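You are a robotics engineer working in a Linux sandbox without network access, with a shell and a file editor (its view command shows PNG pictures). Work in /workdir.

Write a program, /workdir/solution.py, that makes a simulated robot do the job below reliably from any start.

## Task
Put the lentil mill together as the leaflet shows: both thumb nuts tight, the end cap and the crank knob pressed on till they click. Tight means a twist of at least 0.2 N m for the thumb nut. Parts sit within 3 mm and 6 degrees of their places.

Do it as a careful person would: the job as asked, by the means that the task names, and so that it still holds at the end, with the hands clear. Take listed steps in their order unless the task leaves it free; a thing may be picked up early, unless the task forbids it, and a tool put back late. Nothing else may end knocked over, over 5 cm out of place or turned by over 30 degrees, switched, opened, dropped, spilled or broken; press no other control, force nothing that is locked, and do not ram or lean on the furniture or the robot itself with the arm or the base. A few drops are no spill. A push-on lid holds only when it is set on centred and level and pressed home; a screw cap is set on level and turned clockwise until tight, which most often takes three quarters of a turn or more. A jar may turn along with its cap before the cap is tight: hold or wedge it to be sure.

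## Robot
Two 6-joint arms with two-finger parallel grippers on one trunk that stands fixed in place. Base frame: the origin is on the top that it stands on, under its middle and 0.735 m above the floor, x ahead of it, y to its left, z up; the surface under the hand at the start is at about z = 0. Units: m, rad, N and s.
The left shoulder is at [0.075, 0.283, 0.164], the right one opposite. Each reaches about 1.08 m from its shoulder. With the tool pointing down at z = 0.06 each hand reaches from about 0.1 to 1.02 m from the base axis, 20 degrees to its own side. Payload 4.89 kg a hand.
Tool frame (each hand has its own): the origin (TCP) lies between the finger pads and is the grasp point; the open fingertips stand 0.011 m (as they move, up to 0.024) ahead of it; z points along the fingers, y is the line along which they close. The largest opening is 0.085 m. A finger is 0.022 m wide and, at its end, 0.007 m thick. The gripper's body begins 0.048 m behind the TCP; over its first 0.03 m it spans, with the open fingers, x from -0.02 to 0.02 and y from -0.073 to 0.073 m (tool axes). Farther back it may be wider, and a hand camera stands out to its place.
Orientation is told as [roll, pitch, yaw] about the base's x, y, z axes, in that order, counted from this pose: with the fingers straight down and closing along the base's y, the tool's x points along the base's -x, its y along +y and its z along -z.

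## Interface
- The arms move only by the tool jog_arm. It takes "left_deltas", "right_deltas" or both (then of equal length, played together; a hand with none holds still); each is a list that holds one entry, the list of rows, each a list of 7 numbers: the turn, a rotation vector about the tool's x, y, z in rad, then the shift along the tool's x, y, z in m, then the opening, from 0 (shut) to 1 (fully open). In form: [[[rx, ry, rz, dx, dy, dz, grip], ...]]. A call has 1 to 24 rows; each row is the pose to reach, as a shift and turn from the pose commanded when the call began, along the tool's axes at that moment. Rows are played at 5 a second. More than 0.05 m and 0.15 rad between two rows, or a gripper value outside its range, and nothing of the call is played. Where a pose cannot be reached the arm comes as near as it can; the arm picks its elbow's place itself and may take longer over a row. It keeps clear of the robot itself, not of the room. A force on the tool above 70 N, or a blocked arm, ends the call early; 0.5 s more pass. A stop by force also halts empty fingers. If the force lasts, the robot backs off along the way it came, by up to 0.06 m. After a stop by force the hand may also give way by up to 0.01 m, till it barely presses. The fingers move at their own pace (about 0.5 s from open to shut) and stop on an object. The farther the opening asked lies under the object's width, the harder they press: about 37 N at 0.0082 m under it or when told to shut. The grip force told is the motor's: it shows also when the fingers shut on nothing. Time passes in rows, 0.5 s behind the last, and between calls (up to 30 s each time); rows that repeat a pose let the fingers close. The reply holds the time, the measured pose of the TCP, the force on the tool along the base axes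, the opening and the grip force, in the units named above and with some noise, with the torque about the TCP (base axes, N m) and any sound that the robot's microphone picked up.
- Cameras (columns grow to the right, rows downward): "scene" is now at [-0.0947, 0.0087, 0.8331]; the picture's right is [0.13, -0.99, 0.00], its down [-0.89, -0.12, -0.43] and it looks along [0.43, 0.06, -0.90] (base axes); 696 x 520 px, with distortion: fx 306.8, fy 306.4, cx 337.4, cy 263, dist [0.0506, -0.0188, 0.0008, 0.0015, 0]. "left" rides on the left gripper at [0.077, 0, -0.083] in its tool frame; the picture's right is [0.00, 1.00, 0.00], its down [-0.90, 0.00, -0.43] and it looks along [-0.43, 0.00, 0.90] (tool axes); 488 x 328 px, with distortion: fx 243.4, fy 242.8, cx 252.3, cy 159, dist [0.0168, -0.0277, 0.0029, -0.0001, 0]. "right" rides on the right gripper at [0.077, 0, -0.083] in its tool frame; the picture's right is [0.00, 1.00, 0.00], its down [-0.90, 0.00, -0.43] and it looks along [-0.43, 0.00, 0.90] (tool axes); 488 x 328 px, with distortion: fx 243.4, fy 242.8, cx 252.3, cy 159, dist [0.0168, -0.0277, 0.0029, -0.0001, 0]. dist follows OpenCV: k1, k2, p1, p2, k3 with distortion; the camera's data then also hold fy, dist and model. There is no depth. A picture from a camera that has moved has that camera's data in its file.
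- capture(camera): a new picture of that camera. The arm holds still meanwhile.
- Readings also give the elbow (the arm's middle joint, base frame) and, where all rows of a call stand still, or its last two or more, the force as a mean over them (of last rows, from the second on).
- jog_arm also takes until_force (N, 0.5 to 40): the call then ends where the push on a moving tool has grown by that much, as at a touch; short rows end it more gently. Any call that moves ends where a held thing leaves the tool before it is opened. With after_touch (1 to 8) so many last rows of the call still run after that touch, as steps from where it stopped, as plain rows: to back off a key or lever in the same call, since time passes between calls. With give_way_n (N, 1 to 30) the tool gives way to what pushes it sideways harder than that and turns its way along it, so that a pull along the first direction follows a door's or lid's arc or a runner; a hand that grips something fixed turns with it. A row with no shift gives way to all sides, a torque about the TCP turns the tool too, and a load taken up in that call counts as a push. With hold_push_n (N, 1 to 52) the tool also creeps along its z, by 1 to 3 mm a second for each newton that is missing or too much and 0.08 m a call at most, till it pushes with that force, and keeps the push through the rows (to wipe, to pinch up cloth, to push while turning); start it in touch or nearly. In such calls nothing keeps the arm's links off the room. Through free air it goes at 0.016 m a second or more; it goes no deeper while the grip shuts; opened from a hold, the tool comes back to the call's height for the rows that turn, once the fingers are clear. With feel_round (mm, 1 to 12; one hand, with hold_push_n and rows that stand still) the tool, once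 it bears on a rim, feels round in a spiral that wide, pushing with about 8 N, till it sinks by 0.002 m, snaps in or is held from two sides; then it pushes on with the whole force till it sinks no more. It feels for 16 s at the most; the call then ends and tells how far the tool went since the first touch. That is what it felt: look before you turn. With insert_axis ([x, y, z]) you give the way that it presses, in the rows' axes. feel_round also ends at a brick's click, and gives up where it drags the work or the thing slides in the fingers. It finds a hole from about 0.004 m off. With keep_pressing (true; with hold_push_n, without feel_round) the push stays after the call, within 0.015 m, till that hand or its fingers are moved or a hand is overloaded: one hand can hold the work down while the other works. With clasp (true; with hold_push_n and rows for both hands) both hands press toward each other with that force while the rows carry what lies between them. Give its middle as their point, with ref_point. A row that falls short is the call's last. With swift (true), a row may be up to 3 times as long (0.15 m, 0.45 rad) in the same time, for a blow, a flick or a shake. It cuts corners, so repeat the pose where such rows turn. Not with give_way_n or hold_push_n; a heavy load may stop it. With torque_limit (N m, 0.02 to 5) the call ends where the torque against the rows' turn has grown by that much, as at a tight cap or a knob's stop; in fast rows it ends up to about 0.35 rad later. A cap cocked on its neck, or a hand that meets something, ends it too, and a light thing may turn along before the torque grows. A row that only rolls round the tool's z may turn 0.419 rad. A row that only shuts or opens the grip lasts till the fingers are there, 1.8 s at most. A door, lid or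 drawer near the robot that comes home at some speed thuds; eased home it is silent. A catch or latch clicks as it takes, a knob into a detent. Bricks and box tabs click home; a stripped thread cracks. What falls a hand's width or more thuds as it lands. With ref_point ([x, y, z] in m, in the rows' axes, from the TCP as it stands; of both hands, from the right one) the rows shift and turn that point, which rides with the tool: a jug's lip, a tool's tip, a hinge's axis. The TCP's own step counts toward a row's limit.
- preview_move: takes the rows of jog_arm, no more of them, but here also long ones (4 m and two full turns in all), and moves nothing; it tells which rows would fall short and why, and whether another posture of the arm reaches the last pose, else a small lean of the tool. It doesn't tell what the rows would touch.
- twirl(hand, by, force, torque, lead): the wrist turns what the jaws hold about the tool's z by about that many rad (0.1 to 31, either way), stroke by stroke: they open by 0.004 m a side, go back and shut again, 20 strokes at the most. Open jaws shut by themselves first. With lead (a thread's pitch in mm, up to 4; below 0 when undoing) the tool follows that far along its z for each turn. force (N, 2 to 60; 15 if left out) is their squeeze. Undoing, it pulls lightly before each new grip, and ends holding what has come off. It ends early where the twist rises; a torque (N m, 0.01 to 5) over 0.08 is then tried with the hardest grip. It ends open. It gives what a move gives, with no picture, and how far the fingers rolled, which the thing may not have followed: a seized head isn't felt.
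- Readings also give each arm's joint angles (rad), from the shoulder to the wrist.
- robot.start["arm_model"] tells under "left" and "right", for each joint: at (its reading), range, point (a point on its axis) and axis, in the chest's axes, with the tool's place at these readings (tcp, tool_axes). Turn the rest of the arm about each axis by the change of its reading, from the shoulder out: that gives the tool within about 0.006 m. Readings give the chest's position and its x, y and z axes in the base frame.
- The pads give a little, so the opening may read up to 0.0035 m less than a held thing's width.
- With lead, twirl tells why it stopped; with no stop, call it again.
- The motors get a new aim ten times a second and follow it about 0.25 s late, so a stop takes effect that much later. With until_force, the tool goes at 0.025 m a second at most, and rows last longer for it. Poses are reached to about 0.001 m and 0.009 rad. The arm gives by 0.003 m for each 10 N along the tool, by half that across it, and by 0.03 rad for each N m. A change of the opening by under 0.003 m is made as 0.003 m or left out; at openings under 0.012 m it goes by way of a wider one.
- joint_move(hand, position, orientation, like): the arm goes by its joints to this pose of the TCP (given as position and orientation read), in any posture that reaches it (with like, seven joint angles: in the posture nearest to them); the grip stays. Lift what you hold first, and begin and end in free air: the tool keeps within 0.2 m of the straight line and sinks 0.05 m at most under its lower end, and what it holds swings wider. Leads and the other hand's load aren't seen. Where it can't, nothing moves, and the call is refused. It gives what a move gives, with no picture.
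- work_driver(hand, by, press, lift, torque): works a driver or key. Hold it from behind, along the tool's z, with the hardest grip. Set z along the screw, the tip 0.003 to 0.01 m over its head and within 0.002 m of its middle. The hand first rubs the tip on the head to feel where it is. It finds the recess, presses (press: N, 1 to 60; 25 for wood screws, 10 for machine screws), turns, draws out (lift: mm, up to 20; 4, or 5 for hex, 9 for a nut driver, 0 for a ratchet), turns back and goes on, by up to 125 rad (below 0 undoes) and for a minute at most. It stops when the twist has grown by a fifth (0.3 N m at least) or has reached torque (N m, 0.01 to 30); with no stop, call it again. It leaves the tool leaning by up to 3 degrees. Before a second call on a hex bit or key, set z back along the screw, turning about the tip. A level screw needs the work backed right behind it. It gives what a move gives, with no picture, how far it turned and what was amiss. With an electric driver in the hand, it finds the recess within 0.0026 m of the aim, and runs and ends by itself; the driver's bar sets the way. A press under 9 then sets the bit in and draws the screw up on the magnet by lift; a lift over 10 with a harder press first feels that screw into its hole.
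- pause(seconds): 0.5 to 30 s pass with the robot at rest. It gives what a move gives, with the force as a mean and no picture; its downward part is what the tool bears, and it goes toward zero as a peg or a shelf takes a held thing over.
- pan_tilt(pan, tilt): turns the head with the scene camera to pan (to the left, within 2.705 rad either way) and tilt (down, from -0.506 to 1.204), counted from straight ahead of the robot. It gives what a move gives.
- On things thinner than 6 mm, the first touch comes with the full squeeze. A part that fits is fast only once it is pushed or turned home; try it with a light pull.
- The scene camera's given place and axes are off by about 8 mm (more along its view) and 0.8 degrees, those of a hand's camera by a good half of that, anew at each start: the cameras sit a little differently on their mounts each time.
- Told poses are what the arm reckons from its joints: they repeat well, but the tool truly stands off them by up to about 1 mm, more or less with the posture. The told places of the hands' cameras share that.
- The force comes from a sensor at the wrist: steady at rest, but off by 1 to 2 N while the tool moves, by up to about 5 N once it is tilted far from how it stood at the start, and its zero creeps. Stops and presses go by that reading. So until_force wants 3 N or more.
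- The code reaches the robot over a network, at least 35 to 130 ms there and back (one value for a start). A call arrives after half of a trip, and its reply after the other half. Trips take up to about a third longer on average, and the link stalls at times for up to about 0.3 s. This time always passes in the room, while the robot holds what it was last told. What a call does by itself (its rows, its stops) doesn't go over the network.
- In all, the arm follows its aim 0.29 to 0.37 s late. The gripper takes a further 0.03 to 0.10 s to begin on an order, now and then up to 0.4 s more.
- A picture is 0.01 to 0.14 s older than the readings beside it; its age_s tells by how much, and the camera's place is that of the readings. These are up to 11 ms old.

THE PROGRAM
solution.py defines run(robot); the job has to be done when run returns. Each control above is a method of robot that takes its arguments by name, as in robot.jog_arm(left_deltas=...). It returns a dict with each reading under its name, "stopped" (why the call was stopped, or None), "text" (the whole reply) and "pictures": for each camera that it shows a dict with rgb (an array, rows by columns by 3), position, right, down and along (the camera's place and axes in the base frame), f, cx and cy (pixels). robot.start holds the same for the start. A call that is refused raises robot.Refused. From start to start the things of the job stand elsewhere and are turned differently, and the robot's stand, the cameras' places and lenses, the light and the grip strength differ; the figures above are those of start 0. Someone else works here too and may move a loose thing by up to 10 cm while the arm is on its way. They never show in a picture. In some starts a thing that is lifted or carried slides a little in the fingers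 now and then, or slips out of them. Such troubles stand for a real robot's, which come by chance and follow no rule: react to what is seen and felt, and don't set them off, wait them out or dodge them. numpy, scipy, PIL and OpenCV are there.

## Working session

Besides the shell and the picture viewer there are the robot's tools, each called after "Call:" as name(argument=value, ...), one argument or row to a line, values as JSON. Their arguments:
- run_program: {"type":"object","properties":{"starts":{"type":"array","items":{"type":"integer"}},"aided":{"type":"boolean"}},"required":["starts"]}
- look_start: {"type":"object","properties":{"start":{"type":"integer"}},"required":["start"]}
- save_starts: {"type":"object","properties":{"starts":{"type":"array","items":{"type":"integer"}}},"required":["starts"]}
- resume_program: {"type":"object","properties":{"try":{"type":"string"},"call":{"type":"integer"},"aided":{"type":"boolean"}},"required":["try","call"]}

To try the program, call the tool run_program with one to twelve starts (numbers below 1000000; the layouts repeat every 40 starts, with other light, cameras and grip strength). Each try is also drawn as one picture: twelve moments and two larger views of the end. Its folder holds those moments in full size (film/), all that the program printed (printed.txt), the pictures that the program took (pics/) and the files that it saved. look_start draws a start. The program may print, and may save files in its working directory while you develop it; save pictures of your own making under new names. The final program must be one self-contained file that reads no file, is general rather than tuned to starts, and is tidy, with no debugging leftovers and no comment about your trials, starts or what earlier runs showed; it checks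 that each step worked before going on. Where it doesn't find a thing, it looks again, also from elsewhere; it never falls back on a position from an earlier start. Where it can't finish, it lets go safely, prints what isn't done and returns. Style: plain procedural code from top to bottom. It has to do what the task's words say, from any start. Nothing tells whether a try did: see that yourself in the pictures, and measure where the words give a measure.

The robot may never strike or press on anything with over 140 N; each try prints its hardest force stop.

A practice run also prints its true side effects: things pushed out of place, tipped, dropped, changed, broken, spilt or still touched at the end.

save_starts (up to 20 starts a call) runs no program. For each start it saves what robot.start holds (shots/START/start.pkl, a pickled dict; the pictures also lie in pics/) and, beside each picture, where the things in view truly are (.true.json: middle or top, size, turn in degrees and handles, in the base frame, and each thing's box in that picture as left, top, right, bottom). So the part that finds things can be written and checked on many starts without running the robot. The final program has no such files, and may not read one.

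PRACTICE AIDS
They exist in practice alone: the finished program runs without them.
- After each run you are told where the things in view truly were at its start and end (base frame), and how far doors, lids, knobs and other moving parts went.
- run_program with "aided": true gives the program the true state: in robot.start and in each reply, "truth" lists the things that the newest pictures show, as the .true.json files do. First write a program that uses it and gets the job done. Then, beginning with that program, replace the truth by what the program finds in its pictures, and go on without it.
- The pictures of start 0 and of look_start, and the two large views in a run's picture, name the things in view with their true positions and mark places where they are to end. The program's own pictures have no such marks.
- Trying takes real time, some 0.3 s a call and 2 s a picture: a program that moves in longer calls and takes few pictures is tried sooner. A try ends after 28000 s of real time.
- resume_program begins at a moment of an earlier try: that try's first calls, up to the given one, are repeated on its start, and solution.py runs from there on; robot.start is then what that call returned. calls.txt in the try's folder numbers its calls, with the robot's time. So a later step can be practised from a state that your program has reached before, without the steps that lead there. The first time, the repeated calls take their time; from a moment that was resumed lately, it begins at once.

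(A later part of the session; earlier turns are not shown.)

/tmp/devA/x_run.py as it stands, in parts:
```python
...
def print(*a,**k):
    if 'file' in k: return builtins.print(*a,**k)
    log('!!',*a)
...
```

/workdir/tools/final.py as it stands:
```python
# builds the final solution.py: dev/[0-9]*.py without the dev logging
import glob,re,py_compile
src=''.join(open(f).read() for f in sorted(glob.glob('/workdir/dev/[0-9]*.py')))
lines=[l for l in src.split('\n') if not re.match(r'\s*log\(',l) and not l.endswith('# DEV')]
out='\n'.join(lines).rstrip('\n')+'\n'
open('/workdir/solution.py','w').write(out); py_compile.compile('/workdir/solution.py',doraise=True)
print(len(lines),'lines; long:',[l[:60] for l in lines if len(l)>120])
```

```bash
cd /workdir && python3 tools/final.py && python3 tools/lint.py && python3 -c "import solution; print('ok')" && wc -l solution.py && cp solution.py /tmp/sol_036.py
```

```text
2453 lines; long: []
set_aside unused pose
ok
2452 solution.py
```

Call:
run_program(
  starts=[200,201,202,203,204,205,206,207,208,209,210,211],
  aided=false,
)

```text
start 200: the program ran to its end; ended at 1232 s after 444 calls; force stops 0; side effects: none; picture: runs/036_start200/film.png
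truly, at the start (base frame, m): mill body middle [0.321, 0.01, 0.056], turned -90.0 degrees; flour drawer middle [0.415, 0.192, 0.028], turned -80.0 degrees; mill spindle middle [0.346, 0.261, 0.071], turned -88.0 degrees; grinding ring middle [0.407, 0.305, 0.023], turned -16.0 degrees; mill hopper middle [0.44, -0.324, 0.032], turned -76.0 degrees; spacer sleeve middle [0.441, -0.061, 0.006], turned -148.0 degrees; mill crank middle [0.349, -0.289, 0.021], turned -91.0 degrees; thumb nut middle [0.239, -0.325, 0.023], turned -171.0 degrees; thumb nut middle [0.258, -0.115, 0.013], turned -99.0 degrees; spindle end cap middle [0.442, -0.012, 0.01], turned 171.0 degrees; wooden crank knob middle [0.183, -0.299, 0.016], turned 139.0 degrees; lentil mill leaflet middle [0.618, 0.035, 0.133], turned -91.0 degrees; mill parts board middle [0.343, 0.341, 0.013], turned -88.0 degrees
truly, at the end (base frame, m): mill body middle [0.321, 0.01, 0.056], turned -90.0 degrees; flour drawer middle [0.322, 0.01, 0.029], turned -90.0 degrees; mill spindle middle [0.341, 0.01, 0.113], turned -149.0 degrees; grinding cone middle [0.341, 0.01, 0.083], turned -88.0 degrees; grinding ring middle [0.341, 0.01, 0.081], turned -90.0 degrees; mill hopper middle [0.34, 0.01, 0.116], turned -90.0 degrees; spacer sleeve middle [0.34, 0.01, 0.144], turned -136.0 degrees; mill crank middle [0.341, -0.028, 0.158], turned -89.0 degrees; thumb nut middle [0.34, 0.081, 0.112], turned 109.0 degrees; thumb nut middle [0.341, -0.061, 0.112], turned -117.0 degrees; spindle end cap middle [0.341, 0.009, 0.173], turned 174.0 degrees; wooden crank knob middle [0.342, -0.067, 0.172], turned 35.0 degrees

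start 201: the program ran to its end; ended at 1282 s after 486 calls; force stops 0; side effects: none; picture: runs/036_start201/film.png
truly, at the start (base frame, m): mill body middle [0.306, -0.01, 0.056], turned -88.0 degrees; flour drawer middle [0.362, 0.433, 0.031], turned 125.0 degrees; mill spindle middle [0.318, 0.232, 0.071], turned -87.0 degrees; grinding cone middle [0.309, 0.14, 0.012], turned 162.0 degrees; grinding ring middle [0.4, 0.217, 0.023], turned 2.0 degrees; mill hopper middle [0.51, -0.337, 0.029], turned -14.0 degrees; spacer sleeve middle [0.477, 0.039, 0.006], turned -62.0 degrees; mill crank middle [0.335, -0.332, 0.021], turned -87.0 degrees; thumb nut middle [0.427, -0.078, 0.013], turned 25.0 degrees; thumb nut middle [0.316, -0.141, 0.013], turned 131.0 degrees; wooden crank knob middle [0.15, -0.197, 0.012], turned 126.0 degrees; lentil mill leaflet middle [0.62, 0.026, 0.133], turned -87.0 degrees; mill parts board middle [0.313, 0.312, 0.013], turned -87.0 degrees
truly, at the end (base frame, m): mill body middle [0.305, -0.01, 0.056], turned -88.0 degrees; flour drawer middle [0.306, -0.01, 0.029], turned -88.0 degrees; mill spindle middle [0.325, -0.009, 0.113], turned -149.0 degrees; grinding cone middle [0.325, -0.009, 0.083], turned 91.0 degrees; grinding ring middle [0.325, -0.009, 0.081], turned -28.0 degrees; mill hopper middle [0.325, -0.009, 0.116], turned 91.0 degrees; spacer sleeve middle [0.325, -0.009, 0.144], turned 12.0 degrees; mill crank middle [0.326, -0.047, 0.158], turned -89.0 degrees; thumb nut middle [0.323, 0.062, 0.112], turned -27.0 degrees; thumb nut middle [0.327, -0.08, 0.112], turned 107.0 degrees; spindle end cap middle [0.326, -0.01, 0.173], turned 71.0 degrees; wooden crank knob middle [0.326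, -0.086, 0.172], turned 57.0 degrees
put on sleeve: the left arm stopped: stopped in row 9 (left hand): the held thing left the tool; the commanded pose is now the measured one

start 202: the program ran to its end; ended at 1301 s after 468 calls; force stops 0; side effects: none; picture: runs/036_start202/film.png
truly, at the start (base frame, m): mill body middle [0.267, 0.118, 0.056], turned -101.0 degrees; flour drawer middle [0.503, 0.434, 0.029], turned -100.0 degrees; mill spindle middle [0.338, 0.335, 0.071], turned -91.0 degrees; grinding cone middle [0.466, 0.219, 0.012], turned 50.0 degrees; grinding ring middle [0.351, 0.53, 0.023], turned 101.0 degrees; mill hopper middle [0.255, -0.338, 0.028], turned -29.0 degrees; spacer sleeve middle [0.582, -0.248, 0.006], turned -49.0 degrees; mill crank middle [0.311, -0.186, 0.021], turned -103.0 degrees; thumb nut middle [0.427, 0.033, 0.013], turned -7.0 degrees; thumb nut middle [0.516, -0.176, 0.013], turned 66.0 degrees; spindle end cap middle [0.317, -0.266, 0.02], turned 79.0 degrees; wooden crank knob middle [0.182, -0.132, 0.023], turned -117.0 degrees; lentil mill leaflet middle [0.611, 0.064, 0.133], turned -88.0 degrees; mill parts board middle [0.306, -0.187, 0.005], turned -103.0 degrees
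truly, at the end (base frame, m): mill body middle [0.267, 0.118, 0.056], turned -101.0 degrees; flour drawer middle [0.268, 0.118, 0.029], turned -101.0 degrees; mill spindle middle [0.287, 0.114, 0.113], turned -101.0 degrees; grinding cone middle [0.287, 0.114, 0.083], turned 80.0 degrees; grinding ring middle [0.287, 0.115, 0.081], turned 19.0 degrees; mill hopper middle [0.286, 0.115, 0.116], turned -101.0 degrees; spacer sleeve middle [0.286, 0.115, 0.144], turned -4.0 degrees; mill crank middle [0.28, 0.078, 0.159], turned -101.0 degrees; thumb nut middle [0.301, 0.184, 0.112], turned -60.0 degrees; thumb nut middle [0.273, 0.045, 0.112], turned 110.0 degrees; spindle end cap middle [0.287, 0.114, 0.173], turned 123.0 degrees; wooden crank knob middle [0.272, 0.039, 0.172], turned -106.0 degrees
start drawer: the left arm stopped: stopped in row 6 (left hand): the held thing left the tool; the commanded pose is now the measured one
put on hopper: the hopper is no longer where it was

start 203: the program ran to its end; ended at 1312 s after 475 calls; force stops 0; side effects: none; picture: runs/036_start203/film.png
truly, at the start (base frame, m): mill body middle [0.29, -0.003, 0.056], turned -69.0 degrees; flour drawer middle [0.432, 0.358, 0.031], turned 78.0 degrees; mill spindle middle [0.314, 0.211, 0.071], turned -93.0 degrees; grinding cone middle [0.182, 0.198, 0.022], turned 59.0 degrees; grinding ring middle [0.193, 0.351, 0.023], turned 15.0 degrees; mill hopper middle [0.458, -0.41, 0.032], turned 82.0 degrees; spacer sleeve middle [0.222, -0.213, 0.01], turned -68.0 degrees; mill crank middle [0.316, -0.354, 0.021], turned -90.0 degrees; thumb nut middle [0.214, -0.265, 0.023], turned 143.0 degrees; thumb nut middle [0.266, -0.391, 0.023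], turned -135.0 degrees; lentil mill leaflet middle [0.614, -0.03, 0.133], turned -89.0 degrees; mill parts board middle [0.311, -0.357, 0.005], turned -90.0 degrees; napkin middle [0.281, -0.594, 0.022], its own corners [[0.389, -0.596, 0.006], [0.291, -0.558, 0.001], [0.171, -0.568, 0.001], [0.26, -0.652, 0.001]], 16% lying open
truly, at the end (base frame, m): mill body middle [0.29, -0.003, 0.056], turned -69.0 degrees; flour drawer middle [0.291, -0.003, 0.029], turned -69.0 degrees; mill spindle middle [0.309, 0.004, 0.113], turned -130.0 degrees; grinding cone middle [0.309, 0.004, 0.083], turned 51.0 degrees; grinding ring middle [0.309, 0.004, 0.081], turned -9.0 degrees; mill hopper middle [0.309, 0.004, 0.116], turned 111.0 degrees; spacer sleeve middle [0.31, 0.004, 0.144], turned -112.0 degrees; mill crank middle [0.323, -0.031, 0.158], turned -70.0 degrees; thumb nut middle [0.334, -0.062, 0.112], turned 138.0 degrees; thumb nut middle [0.283, 0.071, 0.112], turned 175.0 degrees; spindle end cap middle [0.31, 0.003, 0.173], turned 132.0 degrees; wooden crank knob middle [0.336, -0.068, 0.172], turned -156.0 degrees
start drawer: the left arm stopped: stopped in row 18 (left hand): the held thing left the tool; the commanded pose is now the measured one

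start 204: the program did not end by itself; ended at 122 s after 43 calls; force stops 0; side effects: none; picture: runs/036_start204/film.png
truly, at the start (base frame, m): mill body middle [0.316, 0.001, 0.056], turned -97.0 degrees; flour drawer middle [0.251, 0.372, 0.031], turned 161.0 degrees; mill spindle middle [0.316, 0.201, 0.071], turned -89.0 degrees; grinding cone middle [0.239, 0.221, 0.022], turned -178.0 degrees; grinding ring middle [0.153, 0.223, 0.02], turned 92.0 degrees; mill hopper middle [0.382, -0.3, 0.032], turned -78.0 degrees; mill crank middle [0.305, -0.344, 0.021], turned -78.0 degrees; thumb nut middle [0.394, -0.419, 0.023], turned 159.0 degrees; thumb nut middle [0.254, -0.145, 0.013], turned -81.0 degrees; spindle end cap middle [0.41, -0.13, 0.01], turned 53.0 degrees; lentil mill leaflet middle [0.615, -0.019, 0.133], turned -95.0 degrees; mill parts board middle [0.301, -0.348, 0.005], turned -78.0 degrees
truly, at the end (base frame, m): mill body middle [0.316, 0.001, 0.056], turned -97.0 degrees; flour drawer middle [0.251, 0.372, 0.031], turned 161.0 degrees; mill spindle middle [0.316, 0.201, 0.071], turned -89.0 degrees; grinding cone middle [0.239, 0.221, 0.022], turned -178.0 degrees; grinding ring middle [0.153, 0.223, 0.02], turned 92.0 degrees; mill hopper middle [0.382, -0.3, 0.032], turned -78.0 degrees; spacer sleeve middle [0.172, -0.377, 0.016], turned -59.0 degrees; mill crank middle [0.305, -0.344, 0.021], turned -78.0 degrees; thumb nut middle [0.394, -0.419, 0.023], turned 159.0 degrees; thumb nut middle [0.254, -0.145, 0.013], turned -81.0 degrees; spindle end cap middle [0.41, -0.13, 0.01], turned 53.0 degrees; wooden crank knob middle [0.203, -0.44, 0.024], turned 11.0 degrees

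start 205: the program ran to its end; ended at 1390 s after 522 calls; force stops 0; side effects: none; picture: runs/036_start205/film.png
truly, at the start (base frame, m): mill body middle [0.324, 0.102, 0.056], turned -104.0 degrees; flour drawer middle [0.144, 0.283, 0.029], turned 83.0 degrees; mill spindle middle [0.309, 0.317, 0.071], turned -89.0 degrees; grinding ring middle [0.222, 0.395, 0.023], turned 48.0 degrees; mill hopper middle [0.529, -0.238, 0.029], turned 161.0 degrees; spacer sleeve middle [0.195, -0.34, 0.016], turned 87.0 degrees; mill crank middle [0.34, -0.248, 0.021], turned -97.0 degrees; thumb nut middle [0.181, -0.111, 0.013], turned 20.0 degrees; thumb nut middle [0.184, -0.048, 0.013], turned 166.0 degrees; spindle end cap middle [0.228, -0.211, 0.02], turned 135.0 degrees; wooden crank knob middle [0.198, -0.284, 0.024], turned 76.0 degrees; lentil mill leaflet middle [0.63, 0.107, 0.133], turned -92.0 degrees; mill parts board middle [0.308, 0.397, 0.013], turned -89.0 degrees; mill parts board middle [0.335, -0.251, 0.005], turned -97.0 degrees
truly, at the end (base frame, m): mill body middle [0.324, 0.102, 0.056], turned -104.0 degrees; flour drawer middle [0.325, 0.102, 0.029], turned -104.0 degrees; mill spindle middle [0.343, 0.097, 0.113], turned -103.0 degrees; grinding cone middle [0.343, 0.097, 0.083], turned 140.0 degrees; grinding ring middle [0.343, 0.097, 0.081], turned 76.0 degrees; mill hopper middle [0.343, 0.097, 0.116], turned -103.0 degrees; spacer sleeve middle [0.343, 0.097, 0.144], turned 71.0 degrees; mill crank middle [0.335, 0.06, 0.158], turned -103.0 degrees; thumb nut middle [0.36, 0.167, 0.112], turned -60.0 degrees; thumb nut middle [0.327, 0.029, 0.112], turned 162.0 degrees; spindle end cap middle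 [0.343, 0.096, 0.173], turned 133.0 degrees; wooden crank knob middle [0.326, 0.022, 0.172], turned 89.0 degrees
start drawer: the fingers did not get their hold on the drawer
start drawer: the arm has no room to fit the drawer

start 206: the program ran to its end; ended at 1217 s after 429 calls; force stops 0; side effects: none; picture: runs/036_start206/film.png
truly, at the start (base frame, m): mill body middle [0.286, -0.01, 0.056], turned -92.0 degrees; flour drawer middle [0.36, 0.379, 0.031], turned -71.0 degrees; mill spindle middle [0.334, 0.216, 0.071], turned -84.0 degrees; grinding cone middle [0.356, 0.17, 0.022], turned -11.0 degrees; grinding ring middle [0.205, 0.234, 0.023], turned 105.0 degrees; mill hopper middle [0.416, -0.243, 0.032], turned 84.0 degrees; mill crank middle [0.327, -0.291, 0.021], turned -83.0 degrees; thumb nut middle [0.474, 0.014, 0.013], turned 154.0 degrees; thumb nut middle [0.282, -0.492, 0.013], turned -139.0 degrees; spindle end cap middle [0.523, -0.315, 0.01], turned -77.0 degrees; wooden crank knob middle [0.187, -0.23, 0.024], turned 109.0 degrees; lentil mill leaflet middle [0.63, 0.003, 0.133], turned -90.0 degrees; napkin middle [0.282, -0.594, 0.022], its own corners [[0.389, -0.596, 0.006], [0.291, -0.558, 0.001], [0.171, -0.568, 0.001], [0.261, -0.652, 0.001]], 16% lying open; mill parts board middle [0.322, -0.295, 0.005], turned -83.0 degrees
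truly, at the end (base frame, m): mill body middle [0.286, -0.01, 0.056], turned -92.0 degrees; flour drawer middle [0.287, -0.01, 0.029], turned -92.0 degrees; grinding cone middle [0.306, -0.011, 0.083], turned -31.0 degrees; grinding ring middle [0.305, -0.011, 0.081], turned 88.0 degrees; mill hopper middle [0.306, -0.01, 0.116], turned 88.0 degrees; spacer sleeve middle [0.306, -0.01, 0.144], turned 44.0 degrees; mill crank middle [0.305, -0.048, 0.158], turned -91.0 degrees; thumb nut middle [0.308, 0.06, 0.112], turned 75.0 degrees; thumb nut middle [0.303, -0.081, 0.112], turned -88.0 degrees; spindle end cap middle [0.307, -0.011, 0.173], turned -31.0 degrees; wooden crank knob middle [0.304, -0.087, 0.172], turned 41.0 degrees

start 207: the program ran to its end; ended at 1283 s after 468 calls; force stops 0; side effects: none; picture: runs/036_start207/film.png
truly, at the start (base frame, m): mill body middle [0.31, -0.01, 0.056], turned -90.0 degrees; flour drawer middle [0.4, 0.171, 0.031], turned -9.0 degrees; mill spindle middle [0.34, 0.22, 0.071], turned -90.0 degrees; grinding cone middle [0.255, 0.166, 0.022], turned 80.0 degrees; grinding ring middle [0.176, 0.257, 0.02], turned -76.0 degrees; mill hopper middle [0.408, -0.415, 0.032], turned -114.0 degrees; spacer sleeve middle [0.212, -0.462, 0.016], turned 162.0 degrees; mill crank middle [0.327, -0.348, 0.021], turned -102.0 degrees; thumb nut middle [0.198, -0.376, 0.023], turned -125.0 degrees; spindle end cap middle [0.183, -0.212, 0.008], turned -133.0 degrees; wooden crank knob middle [0.344, -0.139, 0.013], turned -124.0 degrees; lentil mill leaflet middle [0.626, -0.019, 0.133], turned -90.0 degrees; napkin middle [0.282, -0.594, 0.022], its own corners [[0.389, -0.596, 0.006],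 [0.291, -0.558, 0.001], [0.171, -0.568, 0.001], [0.261, -0.652, 0.001]], 16% lying open
truly, at the end (base frame, m): mill body middle [0.31, -0.01, 0.056], turned -90.0 degrees; flour drawer middle [0.311, -0.01, 0.029], turned -90.0 degrees; grinding cone middle [0.33, -0.01, 0.083], turned 95.0 degrees; grinding ring middle [0.329, -0.01, 0.081], turned -90.0 degrees; mill hopper middle [0.33, -0.01, 0.116], turned -90.0 degrees; spacer sleeve middle [0.33, -0.01, 0.144], turned -169.0 degrees; mill crank middle [0.33, -0.048, 0.158], turned -89.0 degrees; thumb nut middle [0.33, -0.081, 0.112], turned 143.0 degrees; thumb nut middle [0.33, 0.061, 0.112], turned -109.0 degrees; spindle end cap middle [0.33, -0.011, 0.173], turned -154.0 degrees; wooden crank knob middle [0.33, -0.088, 0.172], turned 33.0 degrees

start 208: the program ran to its end; ended at 1202 s after 437 calls; force stops 0; side effects: none; picture: runs/036_start208/film.png
truly, at the start (base frame, m): mill body middle [0.318, -0.17, 0.056], turned -88.0 degrees; flour drawer middle [0.39, 0.208, 0.031], turned 174.0 degrees; mill spindle middle [0.329, 0.089, 0.071], turned -94.0 degrees; grinding cone middle [0.254, 0.277, 0.022], turned -9.0 degrees; grinding ring middle [0.384, 0.0, 0.013], turned -70.0 degrees; mill hopper middle [0.455, -0.504, 0.032], turned 73.0 degrees; spacer sleeve middle [0.293, -0.683, 0.006], turned -89.0 degrees; mill crank middle [0.345, -0.467, 0.021], turned -90.0 degrees; thumb nut middle [0.199, -0.54, 0.023], turned 70.0 degrees; thumb nut middle [0.387, -0.31, 0.013], turned -179.0 degrees; spindle end cap middle [0.332, -0.638, 0.008], turned 174.0 degrees; wooden crank knob middle [0.302, -0.309, 0.013], turned -176.0 degrees; lentil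 mill leaflet middle [0.617, -0.135, 0.133], turned -92.0 degrees; napkin middle [0.282, -0.744, 0.022], its own corners [[0.389, -0.746, 0.006], [0.292, -0.708, 0.001], [0.171, -0.718, 0.001], [0.261, -0.802, 0.001]], 16% lying open; mill parts board middle [0.334, 0.169, 0.013], turned -94.0 degrees
truly, at the end (base frame, m): mill body middle [0.318, -0.171, 0.056], turned -88.0 degrees; flour drawer middle [0.319, -0.171, 0.029], turned -88.0 degrees; mill spindle middle [0.338, -0.17, 0.113], turned -147.0 degrees; grinding cone middle [0.338, -0.17, 0.083], turned -88.0 degrees; grinding ring middle [0.338, -0.17, 0.081], turned -88.0 degrees; mill hopper middle [0.338, -0.17, 0.116], turned 92.0 degrees; mill crank middle [0.341, -0.208, 0.158], turned -87.0 degrees; thumb nut middle [0.335, -0.099, 0.112], turned 70.0 degrees; thumb nut middle [0.34, -0.241, 0.112], turned -176.0 degrees; spindle end cap middle [0.339, -0.171, 0.173], turned -142.0 degrees; wooden crank knob middle [0.343, -0.247, 0.172], turned 37.0 degrees

start 209: the program ran to its end; ended at 1233 s after 447 calls; force stops 0; side effects: none; picture: runs/036_start209/film.png
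truly, at the start (base frame, m): mill body middle [0.317, -0.142, 0.056], turned -84.0 degrees; flour drawer middle [0.215, 0.222, 0.031], turned -92.0 degrees; mill spindle middle [0.317, 0.127, 0.071], turned -80.0 degrees; grinding cone middle [0.161, 0.056, 0.012], turned 6.0 degrees; grinding ring middle [0.245, 0.115, 0.023], turned 107.0 degrees; mill hopper middle [0.466, -0.402, 0.031], turned -180.0 degrees; spacer sleeve middle [0.462, -0.152, 0.006], turned 159.0 degrees; mill crank middle [0.314, -0.449, 0.021], turned -86.0 degrees; thumb nut middle [0.384, -0.499, 0.023], turned -148.0 degrees; thumb nut middle [0.351, -0.343, 0.023], turned 99.0 degrees; spindle end cap middle [0.213, -0.577, 0.02], turned -113.0 degrees; wooden crank knob middle [0.305, -0.587, 0.024], turned -39.0 degrees; lentil mill leaflet middle [0.596, -0.082, 0.133], turned -90.0 degrees; napkin middle [0.282, -0.694, 0.022], its own corners [[0.389, -0.696, 0.006], [0.292, -0.658, 0.001], [0.171, -0.668, 0.001], [0.261, -0.752, 0.001]], 16% lying open; mill parts board middle [0.31, -0.452, 0.005], turned -86.0 degrees
truly, at the end (base frame, m): mill body middle [0.317, -0.142, 0.056], turned -85.0 degrees; flour drawer middle [0.318, -0.142, 0.029], turned -85.0 degrees; mill spindle middle [0.337, -0.141, 0.113], turned -84.0 degrees; grinding cone middle [0.337, -0.14, 0.083], turned -23.0 degrees; grinding ring middle [0.337, -0.141, 0.081], turned 95.0 degrees; mill hopper middle [0.337, -0.14, 0.116], turned -85.0 degrees; spacer sleeve middle [0.337, -0.141, 0.144], turned 151.0 degrees; mill crank middle [0.341, -0.178, 0.158], turned -84.0 degrees; thumb nut middle [0.33, -0.07, 0.112], turned -161.0 degrees; thumb nut middle [0.343, -0.211, 0.112], turned 92.0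 degrees; spindle end cap middle [0.337, -0.141, 0.173], turned -6.0 degrees; wooden crank knob middle [0.345, -0.217, 0.172], turned 54.0 degrees

start 210: the program ran to its end; ended at 2378 s after 823 calls; force stops 1, the hardest at 70 N; side effects: none; picture: runs/036_start210/film.png
truly, at the start (base frame, m): mill body middle [0.282, -0.091, 0.056], turned -81.0 degrees; flour drawer middle [0.318, 0.336, 0.031], turned 121.0 degrees; mill spindle middle [0.32, 0.119, 0.071], turned -77.0 degrees; grinding cone middle [0.437, 0.206, 0.022], turned 54.0 degrees; grinding ring middle [0.184, 0.135, 0.023], turned -104.0 degrees; mill hopper middle [0.391, -0.52, 0.032], turned 95.0 degrees; spacer sleeve middle [0.441, -0.018, 0.006], turned -29.0 degrees; mill crank middle [0.328, -0.425, 0.021], turned -88.0 degrees; thumb nut middle [0.306, -0.258, 0.013], turned -110.0 degrees; spindle end cap middle [0.385, -0.245, 0.01], turned 63.0 degrees; wooden crank knob middle [0.204, -0.486, 0.024], turned -57.0 degrees; lentil mill leaflet middle [0.616, -0.085, 0.133], turned -95.0 degrees; mill parts board middle [0.323, -0.428, 0.005], turned -88.0 degrees; mill parts board middle [0.302, 0.197, 0.013], turned -77.0 degrees
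truly, at the end (base frame, m): 
put on hopper: the right arm stopped: stopped in row 1 (right hand): the force on the tool passed its limit at 70 N (the readings are from after the stop); the commanded pose is now the measured one
put on hopper: the hopper is not to be found
put on hopper: there is no way to take hold of the hopper
put on hopper: the hopper is not to be found
put on hopper: the hopper is not to be found
put on hopper: there is no way to take hold of the hopper
put on hopper: the hopper is not to be found
put on hopper: the hopper is not to be found
Not done: put on hopper, put on nut 1, tighten nut 1, put on nut 2, tighten nut 2, put on sleeve, put on crank, press on knob, press on cap, point crank

start 211: the program ran to its end; ended at 1681 s after 574 calls; force stops 0; side effects: none; picture: runs/036_start211/film.png
truly, at the start (base frame, m): mill body middle [0.283, -0.022, 0.056], turned -90.0 degrees; flour drawer middle [0.441, 0.363, 0.031], turned -103.0 degrees; mill spindle middle [0.332, 0.222, 0.071], turned -88.0 degrees; grinding cone middle [0.24, 0.379, 0.022], turned -74.0 degrees; grinding ring middle [0.445, 0.18, 0.023], turned 113.0 degrees; mill hopper middle [0.399, -0.309, 0.032], turned -116.0 degrees; mill crank middle [0.306, -0.339, 0.021], turned -97.0 degrees; spindle end cap middle [0.527, -0.264, 0.01], turned 40.0 degrees; wooden crank knob middle [0.209, -0.273, 0.023], turned -112.0 degrees; lentil mill leaflet middle [0.623, -0.004, 0.133], turned -90.0 degrees; mill parts board middle [0.3, -0.341, 0.005], turned -97.0 degrees; mill parts board middle [0.329, 0.302, 0.013], turned -88.0 degrees; napkin middle [0.282, -0.594, 0.022], its own corners [[0.389, -0.596, 0.006], [0.291, -0.558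, 0.001], [0.171, -0.568, 0.001], [0.261, -0.652, 0.001]], 16% lying open
truly, at the end (base frame, m): mill body middle [0.282, -0.022, 0.056], turned -90.0 degrees; flour drawer middle [0.283, -0.022, 0.029], turned -90.0 degrees; mill spindle middle [0.303, -0.022, 0.113], turned 150.0 degrees; grinding cone middle [0.303, -0.022, 0.083], turned -92.0 degrees; grinding ring middle [0.302, -0.021, 0.081], turned 90.0 degrees; mill hopper middle [0.303, -0.021, 0.116], turned -90.0 degrees; spacer sleeve middle [0.303, -0.021, 0.144], turned -95.0 degrees; mill crank middle [0.303, -0.059, 0.159], turned -90.0 degrees; thumb nut middle [0.303, -0.093, 0.112], turned 172.0 degrees; thumb nut middle [0.302, 0.049, 0.112], turned -140.0 degrees; spindle end cap middle [0.304, -0.022, 0.173], turned 81.0 degrees; wooden crank knob middle [0.304, -0.098, 0.172], turned -113.0 degrees
put on spindle: the left arm stopped: stopped in row 14 (left hand): the held thing left the tool; the commanded pose is now the measured one
put on spindle: the left arm stopped: stopped in row 1 (left hand): the held thing left the tool; the commanded pose is now the measured one
put on cone: the left arm stopped: stopped in row 6 (left hand): the held thing left the tool; the commanded pose is now the measured one
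```

```bash
cd /workdir; ls runs/036_start204 runs/036_start204/pics | head -70; cat runs/036_start204/printed.txt | tail -20; tail -5 runs/036_start204/calls.txt
```

```text
runs/036_start204:
calls.txt
film
film.png
pics
printed.txt
solution.py

runs/036_start204/pics:
000_left.json
000_left.png
000_right.json
000_right.png
000_scene.json
000_scene.png
001_scene.json
001_scene.png
007_scene.json
007_scene.png
011_right.json
011_right.png
013_right.json
013_right.png
016_right.json
016_right.png
018_right.json
018_right.png
021_right.json
021_right.png
025_right.json
025_right.png
028_right.json
028_right.png
030_right.json
030_right.png
036_left.json
036_left.png
038_left.json
038_left.png
041_left.json
041_left.png
043_left.json
043_left.png
046_left.json
046_left.png
050_left.json
050_left.png
053_left.json
053_left.png
056_left.json
056_left.png
39 110.1 s jog_arm
40 110.2 s capture
41 116.1 s jog_arm
42 116.3 s capture
43 122.2 s jog_arm
```

View /workdir/runs/036_start210/film.png

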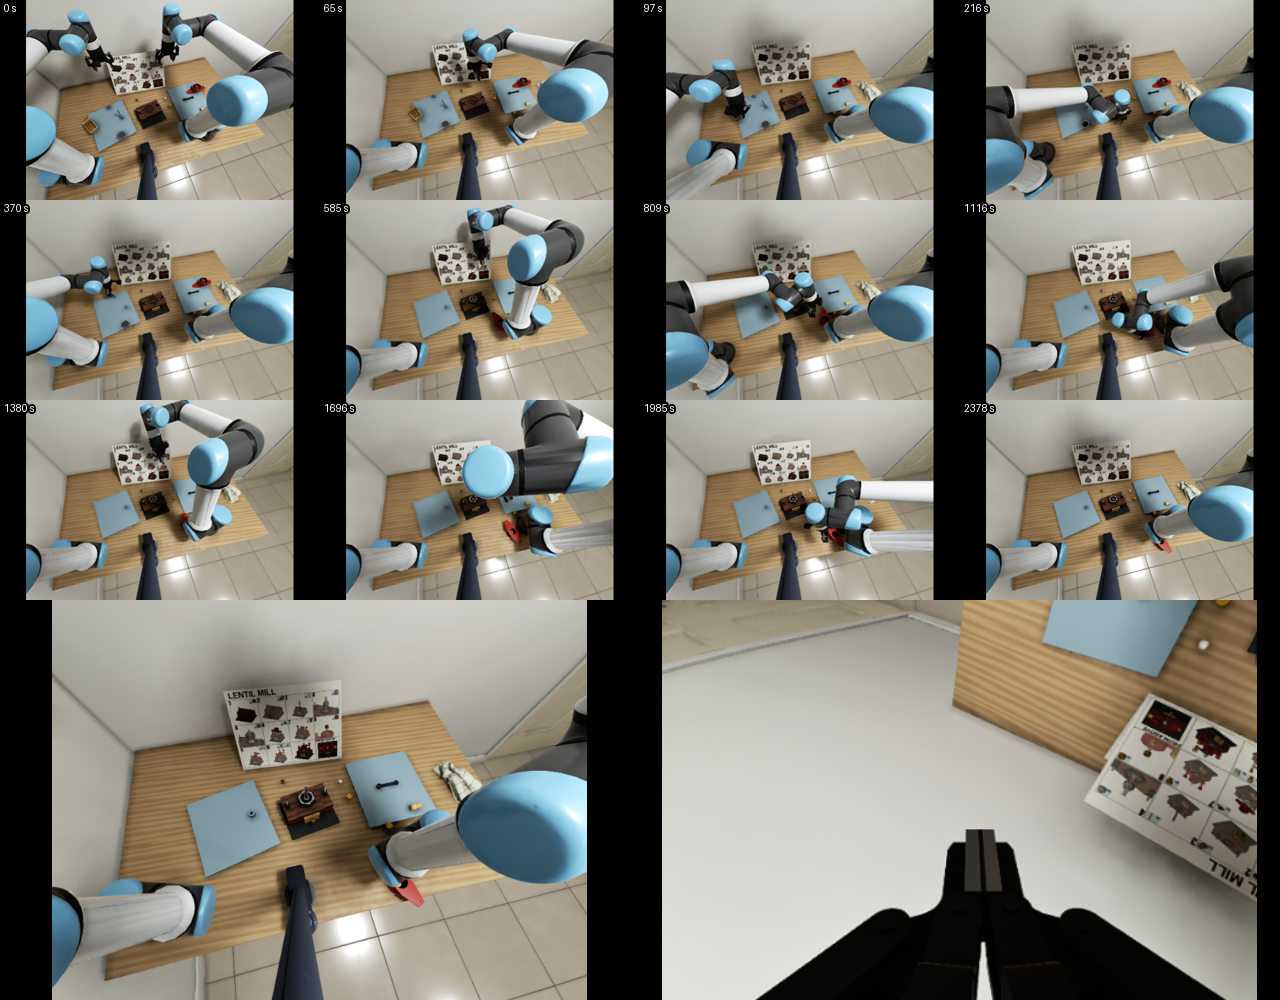

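```bash
cd /workdir && cat runs/036_start204/pics/036_left.json | head -50 | tr -d ' \n'; echo; ls -la --time-style=full-iso runs/036_start204/ runs/036_start204/pics | awk '{print $7,$9}' | tail -8; ls -la --time-style=full-iso runs/036_start204/ | awk '{print $7,$9}'; ls -la --time-style=full-iso runs/036_start20[0-9]/calls.txt runs/036_start21?/calls.txt | awk '{print $7,$9}'; ls runs/036_start210/pics/*.png | xargs -n1 basename | tr '\n' ' ' | cut -c1-1200; echo; awk '$2>420 && $2<600' runs/036_start210/calls.txt | tr '\n' ';' | cut -c1-3000
```

```text
{"position":[0.4395,0.3745,0.3205],"right":[-0.2558,0.9667,0.0003],"down":[0.9667,0.2558,0.0029],"along":[0.0028,0.001,-1.0],"f":243.4,"cx":252.3,"cy":159.0,"fy":242.8,"dist":[0.0168,-0.0277,0.0029,-0.0001,0],"model":"radial","age_s":0.016}
00:00:00.000000000 046_left.json
00:00:00.000000000 046_left.png
00:00:00.000000000 050_left.json
00:00:00.000000000 050_left.png
00:00:00.000000000 053_left.json
00:00:00.000000000 053_left.png
00:00:00.000000000 056_left.json
00:00:00.000000000 056_left.png
 
23:46:17.992975205 .
23:36:57.564975205 ..
00:00:00.000000000 calls.txt
23:46:15.752975205 film
00:00:00.000000000 film.png
23:42:42.808975205 pics
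23:36:34.696975205 printed.txt
23:36:33.668975205 solution.py
00:00:00.000000000 runs/036_start200/calls.txt
00:00:00.000000000 runs/036_start201/calls.txt
00:00:00.000000000 runs/036_start202/calls.txt
00:00:00.000000000 runs/036_start203/calls.txt
00:00:00.000000000 runs/036_start204/calls.txt
00:00:00.000000000 runs/036_start205/calls.txt
00:00:00.000000000 runs/036_start206/calls.txt
00:00:00.000000000 runs/036_start207/calls.txt
00:00:00.000000000 runs/036_start208/calls.txt
00:00:00.000000000 runs/036_start209/calls.txt
00:00:00.000000000 runs/036_start210/calls.txt
00:00:00.000000000 runs/036_start211/calls.txt
000_left.png 000_right.png 000_scene.png 001_scene.png 007_scene.png 011_right.png 013_right.png 017_right.png 020_right.png 022_right.png 027_right.png 031_right.png 034_right.png 040_left.png 042_left.png 045_left.png 047_left.png 050_left.png 054_left.png 057_left.png 059_left.png 064_left.png 067_left.png 073_left.png 083_left.png 092_left.png 107_left.png 109_left.png 115_left.png 122_left.png 130_left.png 133_left.png 135_left.png 140_left.png 146_left.png 155_left.png 159_left.png 162_left.png 168_left.png 175_left.png 184_left.png 189_right.png 192_right.png 198_right.png 204_right.png 206_right.png 210_right.png 212_right.png 214_right.png 216_right.png 218_right.png 220_right.png 223_right.png 226_right.png 229_right.png 231_right.png 233_right.png 235_right.png 237_right.png 242_left.png 244_left.png 246_left.png 248_left.png 250_left.png 253_left.png 256_left.png 259_left.png 264_left.png 269_left.png 272_left.png 275_left.png 278_left.png 291_left.png 294_left.png 308_left.png 312_left.png 327_left.png 330_left.png 344_left.png 347_left.png 351_left.png 364_right.png 367_right.png 369_right.png 373_right.png 375_right.png 388_right.png 391_right.png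 407_right.png 411_r

130 421.5 s preview_move;131 424.9 s jog_arm;132 425.0 s capture;133 435.2 s jog_arm;134 435.3 s preview_move;135 440.2 s jog_arm;136 441.1 s jog_arm;137 441.2 s capture;138 443.1 s jog_arm;139 445.5 s jog_arm;140 447.4 s jog_arm;141 449.4 s jog_arm;142 449.7 s preview_move;143 453.6 s jog_arm;144 453.7 s capture;145 456.4 s jog_arm;146 461.6 s jog_arm;147 466.6 s jog_arm;148 471.5 s jog_arm;149 472.5 s jog_arm;150 473.7 s jog_arm;151 475.7 s jog_arm;152 475.8 s capture;153 479.7 s jog_arm;154 483.1 s jog_arm;155 488.3 s jog_arm;156 489.9 s jog_arm;157 490.0 s capture;158 496.6 s jog_arm;159 496.7 s capture;160 520.1 s jog_arm;161 524.2 s jog_arm;162 528.2 s jog_arm;163 529.2 s jog_arm;164 529.3 s capture;165 531.2 s jog_arm;166 533.6 s jog_arm;167 534.6 s jog_arm;168 538.3 s jog_arm;169 539.5 s jog_arm;170 539.6 s capture;171 543.7 s jog_arm;172 543.8 s capture;173 550.3 s jog_arm;174 551.9 s jog_arm;175 552.0 s capture;176 554.3 s jog_arm;177 554.4 s capture;178 557.0 s jog_arm;179 557.1 s capture;180 560.1 s jog_arm;181 560.2 s capture;182 562.7 s jog_arm;183 562.8 s capture;184 567.2 s jog_arm;185 567.3 s capture;186 567.6 s preview_move;187 570.8 s jog_arm;188 570.9 s capture;189 573.8 s preview_move;190 577.4 s jog_arm;191 577.5 s capture;192 584.7 s jog_arm;193 584.8 s capture;194 588.2 s jog_arm;195 588.3 s capture;196 593.6 s jog_arm;197 593.7 s capture;198 598.5 s jog_arm;199 598.6 s capture;
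```

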